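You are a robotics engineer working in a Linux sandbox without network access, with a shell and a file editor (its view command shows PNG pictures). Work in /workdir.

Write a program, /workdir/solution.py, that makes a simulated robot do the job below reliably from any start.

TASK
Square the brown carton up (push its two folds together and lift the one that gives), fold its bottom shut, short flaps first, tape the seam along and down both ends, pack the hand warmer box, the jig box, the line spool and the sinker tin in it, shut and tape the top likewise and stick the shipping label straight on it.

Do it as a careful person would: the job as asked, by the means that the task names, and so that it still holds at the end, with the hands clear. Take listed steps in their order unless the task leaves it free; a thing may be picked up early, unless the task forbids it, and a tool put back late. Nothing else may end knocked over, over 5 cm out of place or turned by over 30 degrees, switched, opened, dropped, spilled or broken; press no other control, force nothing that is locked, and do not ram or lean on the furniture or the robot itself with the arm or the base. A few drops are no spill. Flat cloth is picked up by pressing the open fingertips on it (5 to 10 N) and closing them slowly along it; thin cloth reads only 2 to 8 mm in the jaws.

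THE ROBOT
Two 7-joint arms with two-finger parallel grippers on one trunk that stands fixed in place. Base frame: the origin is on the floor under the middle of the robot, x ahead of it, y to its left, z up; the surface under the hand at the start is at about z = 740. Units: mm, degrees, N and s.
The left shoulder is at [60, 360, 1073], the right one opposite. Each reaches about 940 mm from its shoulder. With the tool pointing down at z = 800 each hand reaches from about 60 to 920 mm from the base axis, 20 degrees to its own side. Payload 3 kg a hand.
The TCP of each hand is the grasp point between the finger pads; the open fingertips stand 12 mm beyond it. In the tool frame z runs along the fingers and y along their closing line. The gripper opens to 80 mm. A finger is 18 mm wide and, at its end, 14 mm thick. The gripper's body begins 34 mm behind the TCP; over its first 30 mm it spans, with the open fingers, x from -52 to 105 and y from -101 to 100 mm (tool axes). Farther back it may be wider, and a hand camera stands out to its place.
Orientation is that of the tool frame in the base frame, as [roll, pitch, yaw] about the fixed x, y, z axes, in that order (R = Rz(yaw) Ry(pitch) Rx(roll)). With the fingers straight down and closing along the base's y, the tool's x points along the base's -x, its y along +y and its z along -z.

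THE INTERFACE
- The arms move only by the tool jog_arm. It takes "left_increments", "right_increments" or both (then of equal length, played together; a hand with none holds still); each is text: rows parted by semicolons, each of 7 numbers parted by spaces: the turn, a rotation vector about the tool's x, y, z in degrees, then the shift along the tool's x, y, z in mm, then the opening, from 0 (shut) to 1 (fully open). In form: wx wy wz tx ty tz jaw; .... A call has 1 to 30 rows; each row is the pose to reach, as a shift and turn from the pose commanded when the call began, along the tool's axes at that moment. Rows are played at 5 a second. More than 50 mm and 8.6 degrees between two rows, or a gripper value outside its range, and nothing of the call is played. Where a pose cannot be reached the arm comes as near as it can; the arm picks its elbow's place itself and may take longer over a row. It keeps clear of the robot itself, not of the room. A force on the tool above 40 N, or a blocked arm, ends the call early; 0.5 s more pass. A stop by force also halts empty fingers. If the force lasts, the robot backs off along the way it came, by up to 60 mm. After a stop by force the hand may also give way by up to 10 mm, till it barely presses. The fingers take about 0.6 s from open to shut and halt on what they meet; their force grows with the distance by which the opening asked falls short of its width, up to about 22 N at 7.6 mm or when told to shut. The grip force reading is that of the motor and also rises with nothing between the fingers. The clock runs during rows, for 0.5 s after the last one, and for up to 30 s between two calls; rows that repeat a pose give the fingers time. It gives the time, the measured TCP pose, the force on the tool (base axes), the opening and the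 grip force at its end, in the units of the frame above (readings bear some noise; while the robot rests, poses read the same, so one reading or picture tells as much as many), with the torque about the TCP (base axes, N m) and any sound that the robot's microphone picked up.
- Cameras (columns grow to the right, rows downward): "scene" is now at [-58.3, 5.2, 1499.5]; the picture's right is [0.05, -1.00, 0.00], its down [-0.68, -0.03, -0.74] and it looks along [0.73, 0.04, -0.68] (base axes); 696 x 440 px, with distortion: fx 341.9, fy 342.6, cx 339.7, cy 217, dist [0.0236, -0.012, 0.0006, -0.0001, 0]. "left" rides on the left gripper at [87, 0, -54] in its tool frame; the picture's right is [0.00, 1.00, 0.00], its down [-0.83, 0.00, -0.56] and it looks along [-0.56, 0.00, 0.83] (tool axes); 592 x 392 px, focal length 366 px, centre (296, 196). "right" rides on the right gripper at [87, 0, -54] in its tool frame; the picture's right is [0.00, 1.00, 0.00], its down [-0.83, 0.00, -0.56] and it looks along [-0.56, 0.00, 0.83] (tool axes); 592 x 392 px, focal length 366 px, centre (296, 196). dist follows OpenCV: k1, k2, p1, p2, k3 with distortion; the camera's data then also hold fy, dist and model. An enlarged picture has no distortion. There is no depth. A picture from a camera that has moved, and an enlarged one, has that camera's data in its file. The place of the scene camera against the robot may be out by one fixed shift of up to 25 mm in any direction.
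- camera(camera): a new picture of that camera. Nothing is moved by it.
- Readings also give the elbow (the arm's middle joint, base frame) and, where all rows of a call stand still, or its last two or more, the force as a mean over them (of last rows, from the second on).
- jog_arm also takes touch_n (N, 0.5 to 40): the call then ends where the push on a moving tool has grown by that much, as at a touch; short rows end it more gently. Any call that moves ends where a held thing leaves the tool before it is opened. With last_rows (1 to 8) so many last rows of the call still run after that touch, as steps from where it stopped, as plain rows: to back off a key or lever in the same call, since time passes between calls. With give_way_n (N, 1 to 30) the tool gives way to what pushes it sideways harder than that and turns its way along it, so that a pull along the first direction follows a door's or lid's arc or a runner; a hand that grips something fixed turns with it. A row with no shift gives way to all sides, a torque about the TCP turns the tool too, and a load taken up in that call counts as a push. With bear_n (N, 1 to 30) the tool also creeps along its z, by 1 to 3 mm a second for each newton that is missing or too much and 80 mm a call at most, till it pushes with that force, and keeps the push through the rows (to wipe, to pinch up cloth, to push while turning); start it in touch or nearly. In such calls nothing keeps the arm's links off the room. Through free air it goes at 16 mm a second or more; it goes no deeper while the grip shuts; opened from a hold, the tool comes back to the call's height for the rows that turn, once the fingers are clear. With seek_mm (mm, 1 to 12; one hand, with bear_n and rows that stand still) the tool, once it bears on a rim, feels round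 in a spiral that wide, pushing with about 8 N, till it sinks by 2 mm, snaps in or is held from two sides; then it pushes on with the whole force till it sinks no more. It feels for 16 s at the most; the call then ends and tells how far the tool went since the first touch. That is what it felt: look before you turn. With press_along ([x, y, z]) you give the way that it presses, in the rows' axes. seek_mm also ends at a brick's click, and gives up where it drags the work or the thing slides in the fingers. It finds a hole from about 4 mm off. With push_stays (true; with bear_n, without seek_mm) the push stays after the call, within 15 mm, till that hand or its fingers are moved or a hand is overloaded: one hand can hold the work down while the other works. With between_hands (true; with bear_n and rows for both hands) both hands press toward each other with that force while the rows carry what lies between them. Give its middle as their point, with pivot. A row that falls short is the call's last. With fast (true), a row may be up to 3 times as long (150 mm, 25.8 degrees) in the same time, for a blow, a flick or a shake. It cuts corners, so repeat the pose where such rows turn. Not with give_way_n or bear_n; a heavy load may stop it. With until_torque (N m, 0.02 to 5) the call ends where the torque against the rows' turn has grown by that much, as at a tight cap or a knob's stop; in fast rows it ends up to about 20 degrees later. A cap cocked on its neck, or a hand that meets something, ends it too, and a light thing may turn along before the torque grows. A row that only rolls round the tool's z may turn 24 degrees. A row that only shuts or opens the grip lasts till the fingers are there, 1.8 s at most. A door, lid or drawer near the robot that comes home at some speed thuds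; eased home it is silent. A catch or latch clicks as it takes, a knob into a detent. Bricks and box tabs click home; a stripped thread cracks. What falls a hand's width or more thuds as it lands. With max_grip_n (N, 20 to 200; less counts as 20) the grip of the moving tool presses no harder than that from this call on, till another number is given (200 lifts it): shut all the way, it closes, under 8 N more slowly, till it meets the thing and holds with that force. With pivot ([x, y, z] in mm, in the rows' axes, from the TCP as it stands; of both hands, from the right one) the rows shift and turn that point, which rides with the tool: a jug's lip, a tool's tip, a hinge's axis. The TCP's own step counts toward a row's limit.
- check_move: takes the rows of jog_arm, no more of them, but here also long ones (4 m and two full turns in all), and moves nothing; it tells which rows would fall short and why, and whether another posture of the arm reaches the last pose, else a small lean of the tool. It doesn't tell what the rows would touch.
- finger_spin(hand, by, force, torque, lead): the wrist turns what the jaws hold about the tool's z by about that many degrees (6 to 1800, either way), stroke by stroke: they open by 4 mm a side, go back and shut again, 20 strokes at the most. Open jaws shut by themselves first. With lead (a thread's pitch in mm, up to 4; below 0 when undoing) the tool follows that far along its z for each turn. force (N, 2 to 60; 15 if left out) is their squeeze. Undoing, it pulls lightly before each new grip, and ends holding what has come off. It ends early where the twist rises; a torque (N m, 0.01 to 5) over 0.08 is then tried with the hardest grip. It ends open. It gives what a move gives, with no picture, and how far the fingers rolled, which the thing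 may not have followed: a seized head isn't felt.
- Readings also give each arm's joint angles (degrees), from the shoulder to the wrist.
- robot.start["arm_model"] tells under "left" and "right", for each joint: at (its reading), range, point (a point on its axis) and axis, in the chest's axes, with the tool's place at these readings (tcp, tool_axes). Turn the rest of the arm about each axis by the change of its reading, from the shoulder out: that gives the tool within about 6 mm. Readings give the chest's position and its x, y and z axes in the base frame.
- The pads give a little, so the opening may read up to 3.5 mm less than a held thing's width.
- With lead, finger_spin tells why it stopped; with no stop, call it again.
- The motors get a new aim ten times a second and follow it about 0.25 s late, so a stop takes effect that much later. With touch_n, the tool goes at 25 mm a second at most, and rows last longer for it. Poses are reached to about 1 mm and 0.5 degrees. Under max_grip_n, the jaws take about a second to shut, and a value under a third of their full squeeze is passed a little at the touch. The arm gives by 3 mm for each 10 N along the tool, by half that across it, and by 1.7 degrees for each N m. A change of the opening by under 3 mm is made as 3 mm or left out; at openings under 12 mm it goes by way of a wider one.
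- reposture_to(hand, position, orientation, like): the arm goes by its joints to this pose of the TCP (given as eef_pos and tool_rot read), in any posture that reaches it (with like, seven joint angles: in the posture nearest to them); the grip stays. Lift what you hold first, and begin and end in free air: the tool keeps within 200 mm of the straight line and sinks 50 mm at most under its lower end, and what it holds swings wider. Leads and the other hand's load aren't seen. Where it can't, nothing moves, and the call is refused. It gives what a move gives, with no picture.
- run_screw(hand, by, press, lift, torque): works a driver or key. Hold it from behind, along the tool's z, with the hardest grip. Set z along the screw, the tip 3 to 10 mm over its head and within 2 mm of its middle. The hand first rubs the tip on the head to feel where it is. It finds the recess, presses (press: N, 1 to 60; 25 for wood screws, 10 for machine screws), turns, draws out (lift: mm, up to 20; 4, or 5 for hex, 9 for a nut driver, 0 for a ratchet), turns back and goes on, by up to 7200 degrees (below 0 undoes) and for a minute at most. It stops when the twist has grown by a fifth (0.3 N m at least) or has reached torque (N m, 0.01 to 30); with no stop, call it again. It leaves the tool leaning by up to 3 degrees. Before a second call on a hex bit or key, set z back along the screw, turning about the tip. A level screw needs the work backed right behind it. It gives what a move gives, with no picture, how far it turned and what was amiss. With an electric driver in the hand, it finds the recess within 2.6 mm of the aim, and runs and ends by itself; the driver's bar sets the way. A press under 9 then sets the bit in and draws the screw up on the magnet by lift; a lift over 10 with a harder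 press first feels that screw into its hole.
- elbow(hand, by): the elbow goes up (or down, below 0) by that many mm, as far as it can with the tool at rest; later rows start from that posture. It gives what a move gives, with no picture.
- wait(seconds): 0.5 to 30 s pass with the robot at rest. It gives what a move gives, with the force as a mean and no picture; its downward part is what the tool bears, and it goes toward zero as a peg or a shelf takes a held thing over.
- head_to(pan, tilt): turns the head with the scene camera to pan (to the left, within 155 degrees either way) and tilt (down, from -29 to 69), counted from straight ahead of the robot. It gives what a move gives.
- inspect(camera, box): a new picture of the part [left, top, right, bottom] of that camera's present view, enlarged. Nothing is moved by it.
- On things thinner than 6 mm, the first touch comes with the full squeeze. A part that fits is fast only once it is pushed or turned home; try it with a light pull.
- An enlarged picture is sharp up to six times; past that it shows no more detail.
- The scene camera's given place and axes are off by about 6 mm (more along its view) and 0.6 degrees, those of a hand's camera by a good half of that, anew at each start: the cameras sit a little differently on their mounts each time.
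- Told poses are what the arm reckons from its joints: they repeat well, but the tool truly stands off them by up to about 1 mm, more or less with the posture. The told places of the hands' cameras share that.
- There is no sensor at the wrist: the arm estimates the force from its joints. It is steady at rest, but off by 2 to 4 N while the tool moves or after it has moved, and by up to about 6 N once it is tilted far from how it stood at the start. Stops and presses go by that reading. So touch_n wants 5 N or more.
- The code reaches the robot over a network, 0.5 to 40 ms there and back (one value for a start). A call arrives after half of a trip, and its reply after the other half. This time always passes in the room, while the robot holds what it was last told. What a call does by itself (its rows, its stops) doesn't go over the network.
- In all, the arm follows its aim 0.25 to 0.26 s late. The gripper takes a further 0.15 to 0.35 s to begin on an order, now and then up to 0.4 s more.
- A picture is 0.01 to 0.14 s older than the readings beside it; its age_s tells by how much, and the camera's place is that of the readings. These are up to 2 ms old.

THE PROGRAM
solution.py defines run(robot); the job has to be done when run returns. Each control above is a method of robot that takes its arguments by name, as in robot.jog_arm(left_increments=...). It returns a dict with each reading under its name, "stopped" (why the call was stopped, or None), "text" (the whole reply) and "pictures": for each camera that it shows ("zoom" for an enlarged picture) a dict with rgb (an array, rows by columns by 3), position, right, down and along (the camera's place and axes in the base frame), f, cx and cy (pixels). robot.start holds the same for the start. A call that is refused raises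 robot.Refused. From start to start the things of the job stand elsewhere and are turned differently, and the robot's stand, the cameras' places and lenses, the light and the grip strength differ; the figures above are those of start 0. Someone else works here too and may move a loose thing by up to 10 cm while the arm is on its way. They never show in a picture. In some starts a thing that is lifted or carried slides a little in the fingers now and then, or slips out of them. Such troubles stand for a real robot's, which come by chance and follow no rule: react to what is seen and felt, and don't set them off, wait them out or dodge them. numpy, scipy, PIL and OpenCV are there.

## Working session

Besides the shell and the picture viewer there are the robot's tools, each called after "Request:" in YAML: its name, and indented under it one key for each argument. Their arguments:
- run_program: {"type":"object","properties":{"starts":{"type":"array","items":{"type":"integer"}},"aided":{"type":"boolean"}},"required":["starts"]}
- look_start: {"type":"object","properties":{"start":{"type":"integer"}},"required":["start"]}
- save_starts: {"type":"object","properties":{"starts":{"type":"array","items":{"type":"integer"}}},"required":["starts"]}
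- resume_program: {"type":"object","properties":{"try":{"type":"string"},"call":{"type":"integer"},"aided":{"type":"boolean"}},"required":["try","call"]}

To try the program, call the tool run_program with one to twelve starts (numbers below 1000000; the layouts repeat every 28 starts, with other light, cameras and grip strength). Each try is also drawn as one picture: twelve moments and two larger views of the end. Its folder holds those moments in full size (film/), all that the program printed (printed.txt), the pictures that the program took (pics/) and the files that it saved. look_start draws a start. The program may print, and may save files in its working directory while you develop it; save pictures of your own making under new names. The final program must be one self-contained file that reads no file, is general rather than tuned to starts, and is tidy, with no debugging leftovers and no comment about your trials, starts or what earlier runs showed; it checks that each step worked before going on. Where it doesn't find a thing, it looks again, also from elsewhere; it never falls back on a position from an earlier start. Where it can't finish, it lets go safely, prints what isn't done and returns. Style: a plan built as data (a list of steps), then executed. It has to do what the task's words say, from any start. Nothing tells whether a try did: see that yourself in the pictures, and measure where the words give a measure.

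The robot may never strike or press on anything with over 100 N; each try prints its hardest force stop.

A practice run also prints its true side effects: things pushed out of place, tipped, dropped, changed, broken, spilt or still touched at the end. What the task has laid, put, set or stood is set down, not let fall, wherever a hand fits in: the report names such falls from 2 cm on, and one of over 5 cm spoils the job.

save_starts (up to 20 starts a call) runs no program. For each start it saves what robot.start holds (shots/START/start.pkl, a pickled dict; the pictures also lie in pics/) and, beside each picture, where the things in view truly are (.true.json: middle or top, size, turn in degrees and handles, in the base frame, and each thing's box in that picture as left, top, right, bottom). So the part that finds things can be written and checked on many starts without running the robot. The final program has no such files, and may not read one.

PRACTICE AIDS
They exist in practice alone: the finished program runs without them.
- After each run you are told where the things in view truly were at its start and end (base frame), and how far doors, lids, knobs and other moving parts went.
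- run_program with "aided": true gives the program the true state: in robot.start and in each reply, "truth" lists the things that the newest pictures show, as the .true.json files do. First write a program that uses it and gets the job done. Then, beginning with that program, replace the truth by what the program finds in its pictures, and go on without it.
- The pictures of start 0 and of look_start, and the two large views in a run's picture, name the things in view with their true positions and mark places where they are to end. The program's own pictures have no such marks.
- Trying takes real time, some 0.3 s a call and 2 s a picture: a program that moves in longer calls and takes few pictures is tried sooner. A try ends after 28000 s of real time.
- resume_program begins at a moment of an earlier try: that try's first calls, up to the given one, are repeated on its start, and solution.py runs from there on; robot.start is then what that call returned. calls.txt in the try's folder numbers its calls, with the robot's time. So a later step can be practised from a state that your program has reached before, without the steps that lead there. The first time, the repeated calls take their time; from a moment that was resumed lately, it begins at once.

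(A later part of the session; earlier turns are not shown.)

```bash
cd /workdir && cat src/d_job.py src/f_run.py src/z_aid.py src/z_run.py
```

```text
# ---------------------------------------------------------------- knowing where things are

class Form(NamedTuple):
    """How the carton is: its middle's height, its corners' angle and its upper flaps' angles."""
    z: float
    corner: float = 90.0
    long: float = 0.0
    short: float = 0.0


FLAT = Form(LYING, 2.0)
TABLE_MIDDLE = vec(720, -180, TABLE)


class Bench:
    """The things on the table, kept up to date by looking."""

    def __init__(self, robot):
        self.mover = Mover(robot)
        self.eyes = Eyes(self.mover)
        self.table = None
        self.spots, self.tipped = {}, {}
        self.carton, self.form, self.flaps = None, FLAT, np.zeros(4)
        self.expected, self.heading_for, self.extent = FLAT, None, None

    def on_table(self, point):
        """How far a point is from the table's edges."""
        return cv2.pointPolygonTest(self.table, (float(point[0]), float(point[1])), True)

    @staticmethod
    def boxes(name, spot):
        if name in ITEMS:
            return item_boxes(ITEMS[name], spot)
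        return {GUN: gun_boxes, FEEDER: feeder_boxes, LABEL: label_boxes}[name](spot)

    def note(self, name, spot):
        self.spots[name], boxes = spot, self.boxes(name, spot)
        if name in self.tipped:
            turn = yawed(spot.yaw) @ self.tipped[name].rest @ yawed(-spot.yaw)
            middle = spot.level(KINDS[name].z).p
            boxes = [Box(spot.p + turn @ (box.centre - middle), turn @ box.R, box.half) for box in boxes]
        self.mover.obstacles[name] = boxes

    def forget(self, name):
        for known in (self.spots, self.tipped, self.mover.obstacles):
            known.pop(name, None)

    def patches(self, kind, views):
        return [point for view in views for point in view.blobs(kind.looks.own, kind.z + kind.patch[2], 150)[:12]
                if self.on_table(point) > 0]

    def locate(self, name, views):
        """Finds a thing where it was, or else anywhere in the views; False if they don't show it."""
        kind = self.tipped.get(name, KINDS[name])
        if name == LABEL:
            feeder = self.spots[FEEDER]
            guesses = [Spot(feeder.p - heading(feeder.yaw + turn) * 26, feeder.yaw + turn)
                       for turn in (0, 90, 180, 270)]
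        else:
            guesses = [Spot(point - yawed(yaw) @ kind.patch, yaw)
                       for point in self.patches(kind, views)[:6] for yaw in kind.turns]
        spot = fit_kind(views, kind, ([self.spots[name]] if name in self.spots else []) + guesses)
        if spot and name == LABEL and math.dist(spot.p[:2], self.spots[FEEDER].p[:2]) > 45:
            return False
        if spot:
            before = self.spots.get(name, spot).yaw
            self.note(name, spot._replace(yaw=before + wrap(spot.yaw - before, kind.turns.stop)))
        return bool(spot)

    def look_from(self, hand, target, yaw, distance, slants=(15, 30, 45)):
        """Takes a hand's camera to where it sees a point, as near to the asked way as the arm allows."""
        poses = [look_pose(target, yaw + turn, distance, slant)
                 for turn in (0, 25, -25, 50, -50, 80, -80) for slant in slants]
        margins = []
        for pose in poses:
            room = gap_to(placed(self.mover.tool_balls(hand), pose.p, pose.R), self.mover.boxes())
            margins.append(min(self.mover.choose(**{hand: [pose]})[0], room - 25))
            if margins[-1] > 10:
                break
        self.mover.begin(**{hand: [poses[int(np.argmax(margins))]]})
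        return self.eyes.whole(hand)

    def outlooks(self):
        """Views of the table from the head, and then from the hands above it."""
        self.mover.park(*HANDS)
        yield [self.eyes.zoom("scene", TABLE_MIDDLE, 480)]
        for y in (200, 0, -250, -550):
            hand = HANDS[y < -100]
            for x in (760, 560):
                yield [self.look_from(hand, vec(x, y, TABLE), 0, 450)]

    def find(self, name):
        """Searches the table for a thing's colour, and looks closely at what has it."""
        for views in self.outlooks():
            for point in self.patches(KINDS[name], views)[:2]:
                if self.examine(name, point):
                    return
        raise Trouble("the %s is nowhere to be seen" % name)

    def examine(self, name, point):
        """Tells from two sides whether a thing is near a point, and how it rests there."""
        views = [self.look_from(HANDS[int(point[1] < -100)], point, yaw, 360, (25, 40)) for yaw in (50, -50)]
        if name == LABEL:
            return self.locate(name, views)
        points = [point] + [near for near in self.patches(KINDS[name], views) if math.dist(near, point) < 120][:4]
        kinds = rests(name)
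        fits = [fit_rigid(views, kind, [Spot(point - yawed(yaw) @ kind.patch, yaw)
                                        for point in points for yaw in kind.turns]) for kind in kinds]
        best = int(np.argmax([found.score * (1.05 if k == 0 else 1) for k, found in enumerate(fits)]))
        if DEV: print('rests',*['%.0f/%.2f/%.2f'%f[1:] for f in fits],end=' ')
        if fits[best].wrong > 0.07 or fits[best].seen < 0.2:
            return False
        self.forget(name)
        if best:
            self.tipped[name] = kinds[best]
        self.note(name, Spot(vec(*fits[best].values[:2], kinds[best].z), wrap(fits[best].values[2])))
        return True

    def glance(self):
        """Notes the things that have been moved since they were last seen."""
        views = [self.eyes.zoom("scene", TABLE_MIDDLE, 480)]
        for name, spot in list(self.spots.items()):
            if self.locate(name, views) and np.linalg.norm(self.spots[name].p - spot.p) < 8:
                self.note(name, spot)

    def fit_carton(self, views, form, spots, firm=0.0):
        flaps = self.flaps if form == self.form else [form.long, form.short] * 2
        loose = form.z != LYING and form.long < 80
        stiffness = (firm, firm, firm, 5 if form.z == LYING else 200) + (15 if loose else 2000,) * 4
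        return fit(views, CARD, lambda values: carton_model(form.z, values),
                   [(*spot.p[:2], spot.yaw, form.corner, *flaps) for spot in spots],
                   (5, 5, 2, 2, 5, 5, 5, 5), 1.5, stiffness)

    def note_carton(self, form, values):
        x, y, yaw, corner, *flaps = values
        self.carton = Spot(vec(x, y, form.z), wrap(yaw - 100, 180) + 100)
        self.form, self.flaps = form._replace(corner=corner), vec(*flaps)
        self.expected = self.form
        self.block_carton(form.z, values)

    def block_carton(self, z, values):
        """Keeps the arms off the carton; between spread flaps they may come down to its rim."""
        solids = carton_model(z, values)
        self.extent = box_round(np.concatenate(solids), yawed(values[2]))
        flaps = [box_round(flap, frame(flap[2] - flap[0], x=flap[1] - flap[0])) for flap in solids[1::3]]
        walls = box_round(np.concatenate(solids[::3]), yawed(values[2]))
        self.mover.obstacles[CARTON] = [walls, *flaps] if max(values[4:]) < -20 else [self.extent]

    def expect(self, form, spot=None):
        """Tells what the next move is to make of the carton."""
        self.expected, self.heading_for = form, (spot or self.carton).level(form.z)

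    def arrive(self):
        """Takes it that the move did so, till the next look."""
        spot, form = self.heading_for, self.expected
        self.block_carton(form.z, (*spot.p[:2], spot.yaw, form.corner, *[form.long, form.short] * 2))

    def see_carton(self):
        """Measures the carton, with the hands out of the way, as it was or as it was to become."""
        self.mover.park(*HANDS)
        spots = [self.heading_for, self.carton]
        views = self.eyes.look((spots[0].p + spots[1].p) / 2 + Z * 30, 260)
        if not self.settle_carton(views, spots):
            views = [self.eyes.zoom("scene", TABLE_MIDDLE, 480), *map(self.eyes.whole, HANDS)]
            spots = [Spot(point + heading(yaw) * 75 * cosd(self.form.corner), yaw)
                     for point in views[0].blobs(CARD.own, TABLE + 50, 15000) if self.on_table(point) > 0
                     for yaw in range(10, 190, 15)]
            if not (spots and self.settle_carton(views, spots)):
                raise Trouble("the carton isn't as it should be")
        return views

    def settle_carton(self, views, spots):
        """Notes the carton if it shows near one of the spots."""
        found, form = max(((self.fit_carton(views, form, spots), form) for form in {self.form, self.expected}),
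                          key=lambda pair: pair[0].score)
        if DEV: self.mover.robot.say('fit %.0f %.2f %.3f'%found[1:])
        if found.wrong > 0.05 or found.seen < 0.5:
            return False
        self.note_carton(form, found.values)
        self.heading_for = self.carton
        return True

    def carton_unmoved(self):
        views = self.eyes.look(self.carton.p + Z * 30, 260)
        x, y, yaw, *_ = self.fit_carton(views, self.form, [self.carton], 30).values
        return math.dist((x, y), self.carton.p[:2]) < 9 and abs(yaw - self.carton.yaw) < 4

    def find_flat_carton(self, views):
        guesses = [Spot(point + heading(yaw) * 75, yaw) for point in views[0].blobs(CARD.own, TABLE, 20000)
                   if self.on_table(point) > 50 for yaw in (70, 90, 110)]
        found = guesses and self.fit_carton(views, FLAT, guesses)
        if found and found.wrong < 0.05 and found.seen > 0.6:
            self.note_carton(FLAT, found.values)
            self.heading_for = self.carton
        return self.carton is not None

    def survey(self):
        """Finds everything, and learns how the cameras truly sit from seeing it from several sides."""
        mover, eyes = self.mover, self.eyes
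        mover.obstacles["unseen"] = [standing_box(TABLE_MIDDLE, 0, 700, 1400, 90),
                                     standing_box(TABLE_MIDDLE + X * 360, 0, 300, 1400, 380)]
        mover.park(*HANDS)
        eyes.turn_head(-6, 44)
        views = [eyes.zoom("scene", TABLE_MIDDLE, 480)]
        self.table = table_outline(views[0])
        for name in KINDS:
            if not self.locate(name, views):
                self.find(name)
        if not (self.find_flat_carton(views) or any(map(self.find_flat_carton, self.outlooks()))):
            raise Trouble("the carton is nowhere to be seen")
        mover.obstacles["leaflet"] = leaflet_box(views[0])
        del mover.obstacles["unseen"]
        items = np.mean([self.spots[name].p for name in ITEMS], 0)
        flat, gun = self.carton.at(-75).copy(), self.spots[GUN].p
        flat[2] = TABLE
        views += [eyes.zoom("scene", point, 220) for point in (items, flat, gun)]
        for hand, target, yaws in (("left", 0.7 * items + 0.3 * flat, (60, -80)),
                                   ("right", 0.8 * flat + 0.2 * items, (80, -60)), ("right", gun, (0,))):
            views += [self.look_from(hand, target, yaw, 400) for yaw in yaws]
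            if hand == "left":
                mover.park(hand)
        eyes.errors.update(camera_errors([(view, *seen) for view in views for seen in self.sightings(view)]))
        for view in views:
            view.correct(eyes.errors[view.camera])
        self.table = table_outline(views[0])
        mover.obstacles["leaflet"] = leaflet_box(views[0])
        for name, spot in list(self.spots.items()):
            self.locate(name, [view for view in views if view.shows(spot.p, 30)])
        self.note_carton(FLAT, self.fit_carton(views, FLAT, [self.carton]).values)

    def sightings(self, view):
        """Names and seeming places of the things that a view shows well."""
        for name, spot in self.spots.items():
            corners = np.vstack([box.corners() for box in self.boxes(name, spot)])
            if name != FEEDER and all(view.shows(corner) for corner in corners):
                seen = fit_kind([view], KINDS[name], [spot])
                if seen:
                    yield name, seen.p
        if np.mean([view.shows(corner) for corner in flat_box(self.carton).corners()]) > 0.7:
            found = self.fit_carton([view], FLAT, [self.carton])
            if found.wrong < 0.05:
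                yield CARTON, vec(*found.values[:2], TABLE + 5)


def run(robot):
    job = Job(robot)
    for number, (title, action, *arguments) in enumerate(PLAN):
        for attempt in range(ATTEMPTS):
            try:
                if attempt:
                    job.recover()
                action(job, *arguments)
                break
            except (Trouble, robot.Refused) as trouble:
                print("%s: %s" % (title, trouble))
        else:
            job.give_up()
            print("Not done: " + "; ".join(step[0] for step in PLAN[number:]))
            return
    job.mover.park(*HANDS)
    print("The carton is packed, taped and labelled.")


# ---- development only
class Log:
    STD=('time','left_','right_','left joints','right joints','chest','head pan','stops so far')
    def __init__(s,robot):
        s._r=robot; s.start=robot.start; s.Refused=robot.Refused; s.f=open('log.txt','w'); s.n=0; s.truth={}; s.hist=[]; s.mv={}; s.head=None; s.see(robot.start)
    def see(s,r):
        if 'truth' in r:
            t=r['truth']; t=t['things'] if isinstance(t,dict) else t
            for x in t:
                o=s.mv.setdefault(x['name'],x)
                if 'carton' not in x['name'] and 'centre' in x and x['name'] not in s.held() and (math.dist(o['centre'],x['centre'])>3 or abs(wrap(o['yaw']-x['yaw']))>3): s.mv[x['name']]=x; s.say('MOVED',x['name'],*x['centre'],x['yaw'])
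            s.truth.update({x['name']:x for x in t}); s.now={x['name']:x for x in t}; s.hist.append((s.n,s.now))
    def held(s): return [{GUN:'blue tape gun'}.get(n,n) for n in s.job.held.values()] if 'job' in s.__dict__ else []
    def recent(s):
        return {k:v for n,T in s.hist if n>s.n-3 for k,v in T.items()}
    def say(s,*a): s.f.write('# '+' '.join(str(x) for x in a)+'\n'); s.f.flush()
    def __getattr__(s,k):
        fn=getattr(s._r,k)
        def call(**kw):
            try: r=fn(**kw)
            except s.Refused as e:
                s.say('REFUSED',k,str(e)[:200]); raise
            s.n+=1; s.see(r)
            if k=='camera' and kw['camera']=='scene': s.head=r['pictures']['scene']
            f=lambda v,k=1:','.join('%.0f'%(x*k) for x in v)
            st=' '.join('%s %s F%s g%.0f'%(h[0].upper(),f(r[h+'_eef_pos']),f(r[h+'_contact_force']),r[h+'_finger_gap']) for h in ('left','right')) if 'left_eef_pos' in r else ''
            ex=''
            if k=='reposture_to': ex='%s q%s d%.0f'%(kw['hand'][0],f(kw['like']),np.abs(vec(*r[kw['hand']+'_joint angles'])-kw['like']).max())
            elif k=='jog_arm': ex=' '.join('%s%d q%s'%(h[0],kw[h+'_increments'].count(';')+1,f(r[h+'_joint angles'])) for h in HANDS if h+'_increments' in kw)
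            else: ex=str(kw)
            s.f.write('%d t%.0f %s %s | %s | %s\n'%(s.n,r.get('time',0),k[:3],ex,st,' / '.join(l for l in r['text'].split('\n') if not l.startswith(s.STD))[:260])); s.f.flush()
            return r
        return call
def st(m,tag=''):
    r=m.last; f=lambda v,k=1:','.join('%.0f'%(x*k) for x in v)
    print(tag,'#%d'%m.robot.n,*['%s %s F%s g%.1f'%(h[0].upper(),f(r[h+'_eef_pos']),f(r[h+'_contact_force']),r[h+'_finger_gap']) for h in HANDS],*[h[7:] for h in m.heard]); m.heard.clear()
def angles(T):
    out=[]
    for k,v in T.items():
        if 'now' in v and abs(v['now'])>1.5 and 'wall' not in k: out.append('%s=%.0f'%(''.join(w[0] for w in k.split()[2:]),v['now']))
    if 'brown carton inside' in T: out.append('in=%d,%d,%d/%d'%(*T['brown carton inside'].get('top'),T['brown carton inside'].get('yaw')))
    return ' '.join(sorted(out))
def dproj(pic,P):
    d=np.asarray(P,float)-vec(*pic['position']); z=d@vec(*pic['along'])
    return pic['cx']+pic['f']*(d@vec(*pic['right']))/z,pic['cy']+pic['f']*(d@vec(*pic['down']))/z
def peek(m,P,half=200):
    if not hasattr(m,'pic0'): m.pic0=m.robot.camera(camera='scene')['pictures']['scene']
    pic=m.pic0; u,v=dproj(pic,P); w=half*pic['f']/np.linalg.norm(P-vec(*pic['position'])); h=w*.64
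    m.robot.inspect(camera='scene',box=[int(u-w),int(v-h),int(u+w),int(v+h)]); return m.robot.now

import pickle,traceback,time,os
TN={GUN:'blue tape gun'}
class Dev(Job):
    def note(s,name,spot):
        Job.note(s,name,spot); t=s.mover.robot.now.get(TN.get(name,name)) if "now" in s.mover.robot.__dict__ else None
        if t: s.mover.robot.say('SEEN',name,(spot.p-t['centre']).round(1),round(wrap(spot.yaw-t['yaw']-90*(name in(LABEL,FEEDER)),KINDS[name].turns.stop),1))
    def note_carton(s,form,values):
        Job.note_carton(s,form,values); T=s.mover.robot.recent(); e=''
        t=T.get('brown carton')
        if t:
            o=vec(*t['centre']); a=Spot(o,t['yaw']%180)
            if form.z!=LYING: o=o+a.across*76.75*np.sign((s.carton.p-o)@a.across)
            e='err %s %.1f'%((s.carton.p-o)[:2].round(1),wrap(s.carton.yaw-a.yaw,180))
        msg='  C %s %s'%(' '.join('%.0f'%v for v in values),e)+' '+angles(T)
        s.mover.robot.say(msg)
    def see_carton(s):
        s.lv=Job.see_carton(s); return s.lv
    def bare_places(s):
        b=Job.bare_places(s); v=s.lv[0]; o=[]
        for a in (-60,60):
            xs=np.arange(-60,61.); sat=np.array([v.saturation([s.carton.at(a+d,x,53) for d in (-4,0,4)]) for x in xs]); m=sat>np.percentile(sat,20)+.14
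            o.append('%.0f/%d'%(xs[m].mean(),m.sum()) if m.any() else '-')
        print('off',*o,end=' '); return b
KEEP=('table','spots','carton','form','flaps','expected','heading_for','site','gun_home','reserved','held','grasp','extent','gun_at_home','gun_seen','label_hold','label_laid','packed','tipped')
def dump(v):
    if isinstance(v,tuple) and hasattr(v,'_fields'): return ('NT',type(v).__name__,[dump(x) for x in v])
    if isinstance(v,dict): return {k:dump(x) for k,x in v.items()}
    if isinstance(v,list): return [dump(x) for x in v]
    return v
def undump(v):
    if isinstance(v,tuple) and len(v)==3 and isinstance(v[0],str) and v[0]=='NT': return globals()[v[1]](*[undump(x) for x in v[2]])
    if isinstance(v,dict): return {k:undump(x) for k,x in v.items()}
    if isinstance(v,list): return [undump(x) for x in v]
    return v
def run(robot):
    r=Log(robot); first=0
    if RESUME:
        S=undump(pickle.load(open(RESUME,'rb'))); first=S['k']; r.n=S['n']
        r.start=dict(robot.start,pictures=S['pics'])
    job=Dev(r); job.mover.job=job; r.job=job
    if RESUME:
        for a in ('carton','heading_for'):
            if S['job'][a] and S['job'][a].p[2]==794: S['job'][a]=S['job'][a].level(UPRIGHT)
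        for a in ('form','expected'):
            if S['job'][a].z==794: S['job'][a]=S['job'][a]._replace(z=UPRIGHT)
        job.__dict__.update({a:b for a,b in S['job'].items() if b is not None}); job.mover.obstacles=S['obs']; job.mover.load=S['load']; job.mover.aim=S['aim']; job.eyes.errors=S['err']
        if job.carton: job.block_carton(job.form.z,(*job.carton.p[:2],job.carton.yaw,job.form.corner,*job.flaps))
        job.eyes.frames['scene']=View('scene',S['head'],None); job.eyes.frames['scene'].correct(S['err']['scene']); r.head=S['head']
    for k,(title,action,*args) in enumerate(PLAN):
        if k<first: continue
        pickle.dump(dump(dict(k=k,n=r.n,job={a:getattr(job,a,None) for a in KEEP},obs=job.mover.obstacles,load=job.mover.load,aim=job.mover.aim,err=job.eyes.errors,pics=r.start['pictures'],head=r.head)),open('state%d.pkl'%k,'wb'))
        if k>LAST: break
        r.say('STEP',k,title); t0=time.time(); n0=r.n
        for attempt in range(TRIES):
            try:
                if attempt: job.recover()
                action(job,*args); break
            except (Trouble,robot.Refused) as e: print('  TROUBLE #%d'%r.n,title,e); r.say('TROUBLE',e)
            except Exception: print(traceback.format_exc()[-700:]); return
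        else:
            if GIVEUP: job.give_up()
            return
        print('%d@%d'%(k,n0),*sorted(set(h[7:].replace('a ','') for h in job.mover.heard)),*([job.site.p[:2],round(job.site.yaw)] if k==1 else []),end='; '); job.mover.heard.clear()
_play=Mover.play
def _p(s,rows,touch):
    r=_play(s,rows,touch); j=getattr(s,'job',None)
    if j and j.held['right']==GUN and 'right' in rows and GUNLOG:
        c=j.carton; f=lambda h:(h.p+h.R@j.grasp.R.T@(ROLLER-j.grasp.p)-c.at(up=53))@np.column_stack([c.along,c.across,Z])
        F=s.force('right')@np.column_stack([c.along,c.across,Z])
        if np.linalg.norm(f(s.aim['right']))<170: print('   ro',f(s.measured('right')).round().astype(int),'aim',f(s.aim['right']).round().astype(int),'F',F.round().astype(int),'g',s.gap('right'),*[l[7:] for l in s.last['text'].split('\n') if l.startswith('heard')])
    return r
Mover.play=_p
GUNLOG=False; GIVEUP=False
DEV=True
```

```bash
cd /workdir && sed -n 1,360p src/e_work.py
```

```text
# ---------------------------------------------------------------- the work

SHORT_SPREAD, LONG_SPREAD = 80.0, 88.0


def work_scripts(site):
    """What the hands are to do at the place where the carton stands; spreading its flaps turns it a little."""
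    inverted, upright = site.level(INVERTED), site.level(UPRIGHT)
    turned = upright._replace(yaw=site.yaw - 5)
    scripts = [packing_script(turned, item) for item in ITEMS.values()]
    scripts += [long_flaps_script(turned, -52), short_flaps_script(turned, -46),
                long_flaps_script(inverted), short_flaps_script(inverted),
                spread_script(upright, True, LONG_SPREAD), spread_script(upright, False, SHORT_SPREAD)]
    return scripts + [taping_script(carton, GUN_GRASP) for carton in (upright, inverted)]


def carried(start, end, box=lambda spot: standing_box(spot.p, spot.yaw, 207, 200, 0)):
    """Balls for the ground that the carton passes over."""
    return np.vstack([footprint(box(start.toward(end, share))) for share in (0, 0.33, 0.67, 1)])


class Job(Bench):
    """The steps of the job. Each checks what it did, and can be tried again after Trouble."""

    def __init__(self, robot):
        super().__init__(robot)
        self.site = self.gun_home = None
        self.gun_at_home, self.gun_seen = True, np.zeros(3)
        self.reserved = np.zeros((0, 4))
        self.held, self.packed = dict.fromkeys(HANDS), set()
        self.grasp, self.label_hold, self.label_laid = GUN_GRASP, None, False

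    # ---- choosing places

    def margin(self, *scripts, enough=-math.inf):
        """The least margin of reach in the scripts; it stops at the first that hasn't enough."""
        least = math.inf
        for script in scripts:
            least = min(least, self.mover.choose(**outline(script))[0])
            if least < enough:
                break
        return least

    def fixtures(self):
        return [box for name in (FEEDER, LABEL, "leaflet") for box in self.mover.obstacles.get(name, ())]

    def first_fit(self, options, assess, enough, tries):
        """The first option that assess gives enough, else the best of those tried; None is no try."""
        obstacles = self.mover.obstacles
        self.mover.obstacles = {name: obstacles.get(name, []) for name in (FEEDER, LABEL, "leaflet")}
        best = (-8, None)
        for option in options:
            worth = assess(option)
            if worth is not None:
                best, tries = max(best, (worth, option), key=lambda pair: pair[0]), tries - 1
                if worth >= enough or not tries:
                    break
        self.mover.obstacles = obstacles
        return best

    def standing_place(self, lying):
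        """Margin and place, at the site or to the right of it, where the lying carton can be stood."""
        def assess(spot):
            if gap_to(carried(lying, spot), self.fixtures()) > 4:
                return self.margin(stand_script(lying, spot))
        return self.first_fit([self.site._replace(p=self.site.p - Y * shift).level(INVERTED)
                               for shift in (0, 45, 90)], assess, 5, 3)

    def lying_places(self, near):
        shifts = sorted(itertools.product(range(-50, 71, 30), range(-120, 61, 35)),
                        key=lambda shift: math.dist(shift, (25, -40)))
        spots = [Spot(near.p + vec(*shift, 0), 95).level(LYING) for shift in shifts]
        return [spot for spot in spots if self.on_table(spot.p) > 70]

    def lying_place(self, carton, tries=12):
        """Margin and place for the carton to lie, half way through being turned over."""
        def assess(spot):
            script = tumble_script(carton.level(INVERTED), spot)
            if gap_to(np.vstack([sweep(script), carried(carton, spot)]), self.fixtures()) > 8:
                margin = self.margin(script)
                return margin if margin < -8 else min(margin, self.standing_place(spot)[0])
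        return self.first_fit(self.lying_places(carton), assess, 5, tries)

    def squaring_place(self):
        """Where the flat carton is to be squared up, and how far off their middles its folds are pushed."""
        def assess(option):
            flat, offset = option
            room = squaring_room(flat, offset, first)
            if flat is now:
                return self.margin(squaring_script(flat, offset, first)) if gap_to(room, self.fixtures()) > 3 else None
            if gap_to(room, self.fixtures()) > 14 and gap_to(carried(now, flat, flat_box), feeder) > 0:
                return min(self.margin(squaring_script(flat, offset, first), drag_script(now, flat)),
                           self.standing_place(flat.level(LYING))[0]) - 2

        now, first = self.carton.level(TABLE), self.form.corner * (self.form.corner > 8)
        feeder = self.mover.obstacles[FEEDER]
        places = [now._replace(p=now.at(*shift)) for shift in itertools.product(range(-200, 201, 20), range(-90, 61, 15))]
        places = sorted((flat for flat in places if not first and self.on_table(flat.p) > 90),
                        key=lambda flat: math.dist(flat.p, now.p))
        options = [(now, 0), (now, -15)] + [(flat, 0) for flat in places]
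        option = self.first_fit(options, assess, 4, 40)[1]
        if not option:
            raise Trouble("there is no room to square the carton up")
        return (*option, option[0] is not now)

    def choose_site(self):
        """Picks where the carton is to stand, and reserves the room that the work will take."""
        model = np.vstack([*map(sweep, work_scripts(Spot(np.zeros(3), 0))),
                           footprint(standing_box((0, 0), 0, 230, 180, 0))])
        model = model[model[:, 2] - model[:, 3] < TABLE + 130]

        def assess(site):
            if self.on_table(site.p) < 80 or gap_to(placed(model, site.p, yawed(site.yaw)), self.fixtures()) < 12:
                return None
            self.site = site
            margin = self.margin(*work_scripts(site), enough=0)
            return margin if margin < 0 else min(margin, self.lying_place(site, 5)[0] + 3)

        def awkwardness(site):
            x, y, _ = site.p
            return math.hypot((x - 590) / 60, (y + 60) / 80, max(0, 130 - self.on_table(site.p)) / 28)

        sites = [Spot(vec(x, y, 0), np.interp(x, [590, 680], [118, 123]))
                 for x in range(530, 701, 10) for y in range(-160, 41, 20)]
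        self.site = self.first_fit(sorted(sites, key=awkwardness), assess, 7, 40)[1]
        lying = self.site and self.lying_place(self.site)[1]
        if not lying:
            raise Trouble("there is no place to work on the carton")
        self.gun_home = self.spots[GUN]
        self.reserved = np.vstack([
            placed(model, self.site.p, yawed(self.site.yaw)), carried(self.carton, self.site),
            sweep(tumble_script(self.site.level(INVERTED), lying)), carried(self.site, lying),
            footprint(lying_box(lying)), footprint(carton_box(self.site.level(UPRIGHT), spread=75))])

    def free_spot(self, name, avoid):
        """A near place for a thing that is out of the way and leaves room for the fingers."""
        now = self.spots.get(name) or Spot(self.mover.aim[self.hand_for(name)].p, 0).level(KINDS[name].z)
        others = [(box, 75 if key in ITEMS else 125) for key, boxes in self.mover.obstacles.items()
                  if key not in (name, CARTON) for box in boxes]
        shoulder = ARMS[self.hand_for(name)].shoulder
        yaws = (self.gun_home.yaw,) if name == GUN else (0, 90)
        spots = [Spot(vec(x, y, now.p[2]), yaw) for x in range(400, 881, 20) for y in range(-860, 501, 20)
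                 for yaw in yaws if 380 < math.dist((x, y), shoulder[:2]) < 770]
        for spot in sorted(spots, key=lambda spot: math.dist(spot.p, now.p)):
            boxes = self.boxes(name, spot)
            if (all(box.distance(spot.p) > room for box, room in others)
                    and all(self.on_table(corner) > 15 for box in boxes for corner in box.corners())
                    and self.is_clear(name, spot, avoid, 20)):
                return spot
        raise Trouble("there is no free place for the %s" % name)

    # ---- taking and putting

    @staticmethod
    def hand_for(name):
        return "right" if name == GUN else "left"

    def grasps(self, name, spot, rolls=(0,)):
        if name == GUN:
            return [gun_grasp_pose(spot, self.grasp).opened(0.6)]
        item = ITEMS[name]
        return [item_grasp(item, spot, turn, roll) for roll in rolls
                for turn in range(0, 360, 30 if item.round else 180)]

    @staticmethod
    def hand_room(pose, boxes):
        """The gap between obstacles and a hand that comes straight down to a pose."""
        balls = placed(hand_balls(pose.jaw), pose.p, pose.R)
        return gap_to(np.vstack([balls + (0, 0, up, 0) for up in range(0, 131, 26)]), boxes)

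    def best_grasp(self, name, poses):
        """Worth and index of the pose with room for the hand, within easy reach, and upright if it can be."""
        hand, boxes = self.hand_for(name), self.mover.boxes(ignore=(name,))
        carton = self.mover.obstacles[CARTON]
        worths = [min(self.hand_room(pose, boxes), self.hand_room(pose, carton) / 2, 8) * 3
                  - 50 * abs(pose.R[2, 1]) - angle_between(pose.R, DOWN) / 30 for pose in poses]
        return max((worths[k] + min(self.mover.choose(**{hand: [poses[k].raised(130), poses[k]]})[0], 15), k)
                   for k in np.argsort(worths)[::-1][:8])

    def is_clear(self, name, spot, avoid, gap):
        """Whether a thing there is out of the way, and can be taken while the carton stands open."""
        spots = [self.site] + [self.carton] * (self.form.z == UPRIGHT)
        spread = [carton_box(spot.level(UPRIGHT), 58, 72) for spot in spots]
        return (gap_to(avoid, self.boxes(name, spot)) > gap
                and max(self.hand_room(pose, spread) for pose in self.grasps(name, spot)) > gap + 10)

    @staticmethod
    def thickness(name):
        return GUN_WIDTH if name == GUN else ITEMS[name].width if name in ITEMS else 0

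    def holds(self, hand):
        return self.mover.gap(hand) > self.thickness(self.held[hand]) - 6

    def check_hold(self, hand):
        if not self.holds(hand):
            raise Trouble("the %s isn't in the fingers" % self.held[hand])

    def topple(self, name):
        """Lays a thing that has landed on its edge flat again."""
        hand, spot, kind = self.hand_for(name), self.spots[name], self.tipped[name]
        way = -yawed(spot.yaw) @ kind.rest @ Z
        solid = set_at(kind.solids, spot.p, yawed(spot.yaw))[-1]
        top = vec(*solid.mean(0)[:2], solid[:, 2].max())
        scripts = [topple_script(hand, top, way * sign, np.ptp(solid @ way)) for sign in (1, -1)[:1 + (name != GUN)]]
        self.mover.perform(max(scripts, key=lambda script: min(
            self.margin(script), gap_to(sweep(script), self.mover.boxes(ignore=(name,))))))
        if not self.examine(name, top + way * 40):
            self.forget(name)

    def approach(self, name):
        """Brings the open hand close over a thing, looking on the way; its grasp, or None if it isn't there."""
        mover, hand, rolls = self.mover, self.hand_for(name), (0, -9, 9, -16, 16)
        if name not in self.spots:
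            self.find(name)
        if name in self.tipped:
            return self.topple(name)

        def stays(within):
            spot = self.spots[name]
            if not self.locate(name, [self.eyes.whole(hand)]):
                self.forget(name)
                return False
            return math.dist(self.spots[name].p, spot.p) < within and abs(self.spots[name].yaw - spot.yaw) < within

        choice = self.best_grasp(name, self.grasps(name, self.spots[name], rolls))[1]
        grasp = self.grasps(name, self.spots[name], rolls)[choice]
        mover.begin(**{hand: [grasp.raised(170 if name == GUN else 130), grasp]})
        if not stays(12):
            return None
        spot = self.spots[name]
        grasp = self.grasps(name, spot, rolls)[choice]
        mover.move(**{hand: [grasp.raised(100), grasp.raised(40)]}, step=30)
        if not stays(8):
            mover.shift(hand, Z * 100)
            return None
        self.note(name, spot)
        return grasp

    def take(self, name):
        mover, hand = self.mover, self.hand_for(name)
        if self.held[hand] == name:
            return
        self.grasp = GUN_GRASP
        grasp = next(filter(None, (self.approach(name) for _ in range(5))), None)
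        if not grasp:
            raise Trouble("the %s doesn't stay where it is" % name)
        if mover.move(**{hand: [grasp]}, touch=9):
            raise Trouble("a finger came down on something beside the %s" % name)
        mover.grip(**{hand: 0.0})
        if abs(mover.gap(hand) - self.thickness(name)) > 6:
            mover.grip(**{hand: grasp.jaw})
            raise Trouble("the fingers missed the %s" % name)
        self.held[hand] = name
        if name == GUN:
            self.gun_home = self.spots[GUN] if self.gun_at_home else self.gun_home
            self.gun_at_home, self.gun_seen = False, self.see_gun()
        self.forget(name)
        mover.load[hand] = gun_load(self.grasp) if name == GUN else item_load(ITEMS[name])
        mover.shift(hand, Z * 30, step=8)
        mover.shift(hand, Z * 100, step=25)
        self.check_hold(hand)

    def let_go(self, hand, jaw):
        self.mover.grip(**{hand: jaw})
        self.held[hand] = self.mover.load[hand] = None

    def put(self, name, spot):
        mover, hand = self.mover, self.hand_for(name)
        poses = self.grasps(name, spot)
        pose = poses[self.best_grasp(name, poses)[1]]
        shut = pose.opened(0.0)
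        mover.begin(**{hand: [shut.raised(130), shut]})
        self.check_hold(hand)
        mover.move(**{hand: [shut.raised(30)]}, step=25)
        mover.move(**{hand: [shut.raised(-1)]}, touch=8)
        self.let_go(hand, pose.jaw)
        self.note(name, spot)
        mover.shift(hand, Z * 40, step=15)
        mover.shift(hand, Z * (130 if name == GUN else 90))
        if not self.locate(name, [self.eyes.whole(hand)]) or math.dist(self.spots[name].p, spot.p) > 25:
            raise Trouble("the %s isn't where it was put" % name)
        self.gun_at_home |= spot is self.gun_home

    def put_down(self, name):
        """Puts a held thing out of the way; the gun goes back to its own place unless that is needed."""
        avoid = np.vstack([self.reserved, footprint(self.extent)])
        home = name == GUN and gap_to(avoid, gun_boxes(self.gun_home)) > 5
        self.put(name, self.gun_home if home else self.free_spot(name, avoid))

    def make_room(self, *balls):
        """Moves loose things out of the given room, and out of the room that is reserved."""
        avoid = np.vstack([self.reserved, *balls])
        for _ in range(8):
            names = [name for name in (*ITEMS, GUN) if name in self.spots
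                     and not self.is_clear(name, self.spots[name], avoid, 5)]
            if not names:
                return
            name = max(names, key=lambda name: self.best_grasp(name, self.grasps(name, self.spots[name]))[0])
            self.take(name)
            self.put(name, self.free_spot(name, np.vstack([avoid, footprint(self.extent)])))
        raise Trouble("things keep getting in the way")

    # ---- the carton

    def ready(self, script_for, form=None, spot=None):
        """Brings the hands to the start of a script and sees that the carton is still there."""
        for _ in range(3):
            script = script_for(self.carton)
            self.mover.begin(**outline(script))
            if self.carton_unmoved():
                self.expect(form or self.form, spot)
                return script[1:]
            self.see_carton()
        raise Trouble("the carton doesn't stay where it is")

    def rework(self, script_for, form=None, spot=None):
        """Plays a script on the carton, and looks at what came of it."""
        self.make_room(sweep(script_for(self.carton)))
        self.mover.perform(self.ready(script_for, form, spot), True)
        self.arrive()
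        self.see_carton()

    def square_up(self):
        if self.form.corner > 80:
            return
        place, offset, elsewhere = self.squaring_place()
        if elsewhere:
            self.make_room(carried(self.carton, place, flat_box), squaring_room(place, offset, 0))
            self.rework(lambda flat: drag_script(flat, place), spot=place)
            place, offset, elsewhere = self.squaring_place()
        if elsewhere:
            raise Trouble("the flat carton isn't where it can be squared up")
        first = self.form.corner * (self.form.corner > 8)
        self.make_room(squaring_room(place, offset, first))
        script = self.ready(lambda flat: squaring_script(flat, offset, first), Form(LYING))
        flat = self.carton.level(TABLE)
        self.mover.perform(script[:1], True)
        if not self.carton_unmoved():
            raise Trouble("the carton has been moved")
        self.mover.perform(script[1:3], True)
        if not self.mover.shift("right", flat.along * 28, touch=6, step=4):
            raise Trouble("the fingers missed the carton's folds")
        travel = (self.mover.aim["right"].p - fold_lift(flat, offset, first).p) @ flat.along
        self.mover.perform(raise_fold(flat, flat._replace(p=flat.at(travel + 9)), offset, first), True)
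        self.arrive()
        self.see_carton()
        if not 80 < self.form.corner < 100:
            raise Trouble("the carton's corners are at %.0f degrees" % self.form.corner)

    def stand(self, z):
        def assess(spot):
            return min(self.standing_place(spot)[0], self.slide_leans(spot)[0])

        if self.form.z == LYING and self.standing_place(self.carton)[0] < (0 if z == UPRIGHT else -6):
            spot = self.first_fit(self.lying_places(self.site), assess, 3, 12)[1]
            if spot:
                self.slide(spot)
        if self.form.z == LYING:
```

```bash
cd /workdir && sed -n 360,710p src/e_work.py
```

```text
        if self.form.z == LYING:
            spot = (self.standing_place(self.carton)[1] or self.site).level(z)
            self.make_room(carried(self.carton, spot))
            self.rework(lambda carton: stand_script(carton, spot), Form(z), spot)
        if self.form.z != z:
            raise Trouble("the carton doesn't stand")

    def lay_down(self):
        if self.form.z == INVERTED:
            if self.lying_place(self.carton)[0] < 3:
                self.centre()
            spot = self.lying_place(self.carton)[1]
            if not spot:
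                raise Trouble("there is no place to lay the carton")
            self.make_room(carried(self.carton, spot), footprint(lying_box(spot)))
            self.rework(lambda carton: tumble_script(carton, spot), Form(LYING, 90, 90, 90), spot)
        if self.form.z != LYING:
            raise Trouble("the carton doesn't lie on its side")

    def slide_leans(self, spot):
        """The best margin for sliding the carton to a spot, and the hands' leans for it."""
        def worth(leans):
            script = slide_script(self.carton, spot, leans)
            room = np.vstack([sweep(script), carried(self.carton, spot)[-99:]])
            return min(self.margin(script), gap_to(room, self.fixtures()))
        spot, lowest = spot.level(self.form.z), self.flaps[1::2].min()
        leans = () if lowest < -15 else (45, 25) if lowest > 60 and self.form.z != LYING else (45,)
        return max(((worth(pair), pair) for pair in itertools.product(leans, repeat=2)), default=(-math.inf, None))

    def slide(self, spot):
        spot, leans = spot.level(self.form.z), self.slide_leans(spot)[1]
        self.make_room(carried(self.carton, spot))
        self.rework(lambda carton: slide_script(carton, spot, leans, 3 + len(self.packed)), spot=spot)

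    def centre(self, script_for=None):
        """Takes the carton back to its site if it has strayed, unless the script has room and reach as it is."""
        site = self.site.level(self.form.z)
        strayed = max(math.dist(self.carton.p, site.p) / 22, abs(self.carton.yaw - site.yaw) / 8)
        if strayed < 0.5:
            return
        if script_for and strayed < 2 and self.on_table(self.carton.p) > 70:
            script = script_for(self.carton)
            if gap_to(sweep(script), self.fixtures()) > 6 and self.margin(script) > 3:
                return
        if self.form.z == INVERTED and self.flaps.max() < 25:
            if self.margin(carry_script(self.carton, site)) > -4:
                self.make_room(carried(self.carton, site))
                self.rework(lambda carton: carry_script(carton, site), spot=site)
        elif self.slide_leans(site)[0] > -4:
            self.slide(site)

    def spread(self, long):
        kind, angles = ("long", slice(0, 4, 2)) if long else ("short", slice(1, 4, 2))
        most = LONG_SPREAD if long else SHORT_SPREAD
        if self.flaps[angles].max() > -33:
            self.centre()
            self.rework(lambda carton: spread_script(carton, long, most), self.form._replace(**{kind: -0.57 * most}))
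        if self.flaps[angles].max() > -33:
            raise Trouble("the %s flaps don't stay apart" % kind)

    def fold(self, long):
        def script_for(carton):
            return script(carton, min(self.flaps[angles].min(), 0))

        kind, angles = ("long", slice(0, 4, 2)) if long else ("short", slice(1, 4, 2))
        script, rest, least = (long_flaps_script, 52, 35) if long else (short_flaps_script, 87, 65)
        if self.flaps[angles].min() < least:
            self.centre(script_for)
            self.rework(script_for, self.form._replace(**{kind: rest}))
        if self.flaps[angles].min() < least:
            raise Trouble("the %s flaps don't stay folded" % kind)

    def see_gun(self):
        """How the gun seems to have slid and tipped from the meant hold, to the hand's camera."""
        hand = self.mover.measured("right")

        def model(values):
            grasp = slid(GUN_GRASP, *values)
            R = hand.R @ grasp.R.T
            return set_at(KINDS[GUN].solids, hand.p - R @ grasp.p, R)
        looks = Looks(("blue",), ("table", "amber", "card", "white"))
        return fit([self.eyes.whole("right")], looks, model, [(0, 0, 0)], (3, 2, 2), 0.4, (0.2, 10, 0.2)).values

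    def roll_tape(self):
        """Runs the gun over the seam, feeling for the first end and keeping the roller pressed on."""
        mover = self.mover
        self.ready(lambda carton: taping_script(carton, self.grasp), self.form._replace(long=90, short=90))
        self.check_hold("right")
        slip = self.see_gun() - self.gun_seen
        if DEV: print('slip',slip.round(1),end=' ')
        if np.abs(slip).max() > 8:
            raise Trouble("the tape gun has slid in the fingers")
        self.grasp = slid(GUN_GRASP, *slip * (np.abs(slip) > (3.5, 3.5, 2.5)))
        mover.perform(tape_start_script(self.carton, self.grasp)[1:], True)
        carton = self.felt(self.carton, -self.carton.along)
        for k in range(len(tape_run_script(carton, self.grasp))):
            line = tape_run_script(carton, self.grasp)[k]
            climb, normal = line.pop("climb", False), line.pop("feel", None)
            rolled = self.roll(line)
            for _ in range(4 * climb):
                if (self.roller(mover.aim["right"]) - self.roller(mover.measured("right"))) @ carton.along > 5:
                    carton = carton._replace(p=carton.at(up=2.5))
                    if DEV: print('climb',end=' ')
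                    mover.shift("right", Z * 2.5)
            if rolled and normal is not None:
                carton = self.felt(carton, normal)
        mover.heard.clear()
        for further in (0, 5, 10):
            if "snap" not in "".join(mover.heard):
                self.roll(*cut_script(carton, self.grasp, further))
        mover.perform(tape_end_script(carton, self.grasp), True)
        self.arrive()

    def roll(self, line):
        """Plays a line of the taping; False if the roller caught. The tape ties the gun to the carton, so it goes on."""
        mover = self.mover
        try:
            mover.move(**line)
        except Trouble:
            self.check_hold("right")
            return False
        return mover.gap("right") < GUN_WIDTH + 3.5

    def roller(self, hand):
        return hand.p + hand.R @ self.grasp.R.T @ (ROLLER - self.grasp.p)

    def felt(self, carton, normal):
        """The carton, shifted so that its face with this normal lies against the roller."""
        roller = self.roller(self.mover.measured("right"))
        beyond = (roller - carton.p) @ normal - (53 + ROLLER_RADIUS if normal[2] else END)
        if DEV: print('%.1f'%beyond,end=' ')
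        shift = (carton.p + normal * beyond - self.carton.p) @ yawed(carton.yaw)
        return carton._replace(p=self.carton.p + yawed(carton.yaw) @ np.clip(shift, (-17, 0, -6), (12, 0, 10)))

    def bare_places(self):
        """Those parts of the seam and of the ends that show no tape."""
        carton, views = self.carton, self.see_carton()
        places = {"the seam at %d" % along: (Z, [carton.at(along + step, 0, 53) for step in (-4, 0, 4)])
                  for along in range(-90, 91, 20)}
        for side, name in ((1, "left"), (-1, "right")):
            places["the %s end" % name] = (carton.along * side,
                                           [carton.at(HALF_LENGTH * side, 0, 53 - down) for down in (24, 28, 32)])
        bare = []
        for name, (normal, points) in places.items():
            def squareness(view):
                return unit(view.p - points[1]) @ normal if view.shows(points[1], 20) else -1
            if max(map(squareness, views)) < 0.5:
                hand = "left" if (points[1] - carton.p) @ carton.along > 0 else "right"
                views.append(self.look_from(hand, points[1], bearing(carton.p - points[1]), 330, (50, 40)))
            view = max(views, key=squareness)
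            middle, beside = (view.saturation([point + carton.across * off for point in points for off in offs])
                              for offs in ((-9, -4, 4, 9), (-52, -44, 44, 52)))
            if DEV: self.mover.robot.say('sat',name,'%.0f'%(100*(middle-beside)))
            if middle - beside < 0.07:
                bare.append(name)
        return bare

    def tape(self):
        if self.form.long < 80 or self.bare_places():
            self.centre(lambda carton: taping_script(carton, GUN_GRASP))
            self.make_room(sweep(taping_script(self.carton, GUN_GRASP)))
            self.take(GUN)
            self.roll_tape()
            self.mover.park("left")
            self.put_down(GUN)
        bare = self.bare_places()
        if bare or self.form.long < 80:
            raise Trouble("there is no tape on " + ", ".join(bare or ["the flaps"]))

    def return_gun(self):
        self.glance()
        if not self.gun_at_home:
            self.take(GUN)
            self.put(GUN, self.gun_home)

    def is_inside(self, name):
        view = self.look_from("left", self.carton.p, self.carton.yaw - 90, 330, (12, 20))
        rows, columns = np.nonzero(view.mask(ITEMS[name].colour))
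        points = view.on_level(np.column_stack([columns, rows]), TABLE + 30)
        inside = standing_box(self.carton.p, self.carton.yaw, 200, 150, 100).distance(points) == 0
        return inside.sum() * (view.depth(self.carton.p - Z * 25) / view.f) ** 2 > 150

    def pack(self, name):
        mover, item = self.mover, ITEMS[name]
        if name in self.packed:
            return
        self.take(name)
        script = self.ready(lambda carton: packing_script(carton, item))
        self.check_hold("left")
        mover.perform(script[:-1], True)
        mover.move(**script[-1])
        if mover.measured("left").p[2] - packing_pose(self.carton, item).p[2] > 14:
            raise Trouble("the hand doesn't get down into the carton")
        self.let_go("left", (item.width + 12) / 80)
        mover.shift("left", Z * 50, step=12)
        mover.shift("left", Z * 80)
        if not self.is_inside(name):
            raise Trouble("the %s isn't in the carton" % name)
        self.packed.add(name)
        self.see_carton()

    # ---- the label

    def label_place(self):
        """Where the carton is to stand for its label, which hand takes that, and on which side its camera goes."""
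        def assess(option):
            spot, hold = option
            peel, lay = peel_script(self.spots[LABEL], *hold), lay_script(spot, *hold) + dab_script(spot, hold[0])
            if (gap_to(sweep(peel), [carton_box(spot, 3)]) > 12 and self.on_table(spot.p) > 100
                    and gap_to(sweep(lay), self.fixtures()) > 0):
                margin = min(reach[hold], self.margin(lay))
                return margin if margin < 0 or spot is self.carton else min(margin, self.slide_leans(spot)[0])

        reach = {hold: self.margin(peel_script(self.spots[LABEL], *hold)) for hold in itertools.product(HANDS, (1, -1))}
        spots = [Spot(self.carton.p + vec(x, y, 0), yaw) for x in range(-60, 61, 30) for y in range(-240, 181, 30)
                 for yaw in (110, 95, 80)]
        spots.sort(key=lambda spot: math.dist(spot.p, self.carton.p) + abs(spot.yaw - self.carton.yaw))
        options = itertools.product([self.carton] + spots, [hold for hold in reach if reach[hold] > 2])
        option = self.first_fit(options, assess, 5, 60)[1]
        if not option:
            raise Trouble("there is no room to take the label")
        return option

    def see_label(self):
        """How the label has shifted and turned in the fingers, to the other hand's and the head's cameras."""
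        hand = self.mover.measured(self.label_hold[0])
        sheet = [block((-LABEL_WIDTH / 2, 0, -LABEL_LENGTH / 2), (LABEL_WIDTH / 2, 0, LABEL_LENGTH / 2))]

        def model(values):
            held = held_label(*values)
            return set_at(sheet, hand.p + hand.R @ held.p, hand.R @ held.R)
        views = self.eyes.look(hand.p + hand.R[:, 2] * 60, 130)
        found = fit(views, Looks(("white",), ("table", "card", "amber", "dark")), model,
                    [(0, 0, 0, 0)], (4, 3, 3, 4), 0.7, 1.0)
        if DEV: print('label',found.values.round(1),round(found.seen,2),round(found.wrong,2),end=' ')
        if found.seen < 0.25:
            self.held[self.label_hold[0]] = self.mover.load[self.label_hold[0]] = None
            raise Trouble("the label isn't in the fingers")
        return found.values[:3] * (np.abs(found.values[:3]) > (5, 3, 2))

    def take_label(self):
        if LABEL in self.held.values():
            return
        if LABEL not in self.spots:
            self.find(LABEL)
        for _ in range(3):
            label = self.spots[LABEL]
            spot, self.label_hold = self.label_place()
            hand = self.label_hold[0]
            if spot is not self.carton:
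                self.slide(spot)
            self.mover.grip(**{hand: 1.0})
            views = [self.look_from(hand, label.p, label.yaw, 260)]
            if not self.locate(LABEL, views):
                self.find(FEEDER)
                self.find(LABEL)
            elif math.dist(label.p, self.spots[LABEL].p) < 10:
                break
        self.mover.perform(peel_script(self.spots[LABEL], *self.label_hold))
        self.forget(LABEL)
        self.held[hand], self.mover.load[hand] = LABEL, rod((0, 0, 20), (0, 0, 90), 40)

    def stick_label(self):
        if not self.label_laid:
            self.take_label()
        mover, hand = self.mover, self.label_hold[0]
        if self.label_laid:
            self.rework(lambda carton: [{other(hand): [dab(facing(carton, hand), -42, 110, 0.45)]},
                                        *dab_script(carton, hand)])
        else:
            self.ready(lambda carton: lay_script(carton, *self.label_hold))
            script = lay_script(self.carton, *self.label_hold, self.see_label())
            mover.move(**script[0], step=10)
            self.label_laid, self.held[hand], mover.load[hand] = True, None, None
            mover.perform(script[1:] + dab_script(self.carton, hand), True)
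        views = self.see_carton()
        meant = Spot(facing(self.carton, hand).at(0, LABEL_OFFSET), self.carton.yaw)
        kind = KINDS[LABEL]._replace(looks=Looks(("white",), ("card", "amber", "table")), z=self.carton.p[2] + 53)
        stuck = fit_kind(views, kind, [meant])
        if DEV: print('stuck',stuck and ((stuck.p-meant.p)[:2].round(1),round(stuck.yaw-meant.yaw,1)),end=' ')
        if not stuck or abs(stuck.yaw - meant.yaw) > 5:
            raise Trouble("the label doesn't lie flat and straight on the carton")

    # ---- after trouble

    def clear_hands(self):
        """Lets go of the carton and lifts the hands off the work, the one with the tape gun first."""
        mover = self.mover
        for hand in HANDS:
            if self.held[hand] and not self.holds(hand):
                self.forget(self.held[hand])
                self.held[hand] = mover.load[hand] = None
        for hand in HANDS[::-1]:
            if not self.held[hand] and mover.aim[hand].jaw < 0.3:
                mover.grip(**{hand: 0.5})
            pose = mover.aim[hand]
            if clearances(*mover.body(hand), mover.boxes()).min() < 30:
                with contextlib.suppress(Trouble, mover.robot.Refused):
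                    mover.move(**{hand: [pose.backed(15).raised(15), pose.backed(30).raised(130)]}, step=20)

    def recover(self):
        self.clear_hands()
        if self.carton and self.site:
            self.see_carton()
            self.glance()
            for name in {*ITEMS, GUN} & {*self.held.values()}:
                self.put_down(name)
            for name in {*ITEMS, GUN} - {*self.spots, *self.packed}:
                if name in ITEMS and self.form.z == UPRIGHT and self.is_inside(name):
                    self.packed.add(name)
                else:
                    self.find(name)

    def give_up(self):
        """Sets down what the hands hold, and takes them out of the way."""
        self.clear_hands()
        for name in self.held.values():
            with contextlib.suppress(Trouble, self.mover.robot.Refused):
                if name == GUN:
                    self.put(GUN, self.gun_home)
                elif name in ITEMS:
                    self.put(name, self.free_spot(name, footprint(self.extent)))
        with contextlib.suppress(Trouble, self.mover.robot.Refused):
            self.mover.park(*HANDS)


ATTEMPTS = 5
PLAN = [
    ("find the things", Job.survey),
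    ("choose a place to work", Job.choose_site),
    ("square the carton up", Job.square_up),
    ("stand it bottom up", Job.stand, INVERTED),
    ("fold the short bottom flaps", Job.fold, False),
    ("fold the long bottom flaps", Job.fold, True),
    ("tape the bottom", Job.tape),
    ("lay it on its side", Job.lay_down),
    ("stand it upright", Job.stand, UPRIGHT),
    ("bend the short top flaps apart", Job.spread, False),
    ("bend the long top flaps apart", Job.spread, True),
    *[("pack the " + name, Job.pack, name) for name in ITEMS],
    ("fold the short top flaps", Job.fold, False),
    ("fold the long top flaps", Job.fold, True),
    ("tape the top", Job.tape),
    ("stick the label on", Job.stick_label),
    ("put the tape gun back", Job.return_gun)]
```

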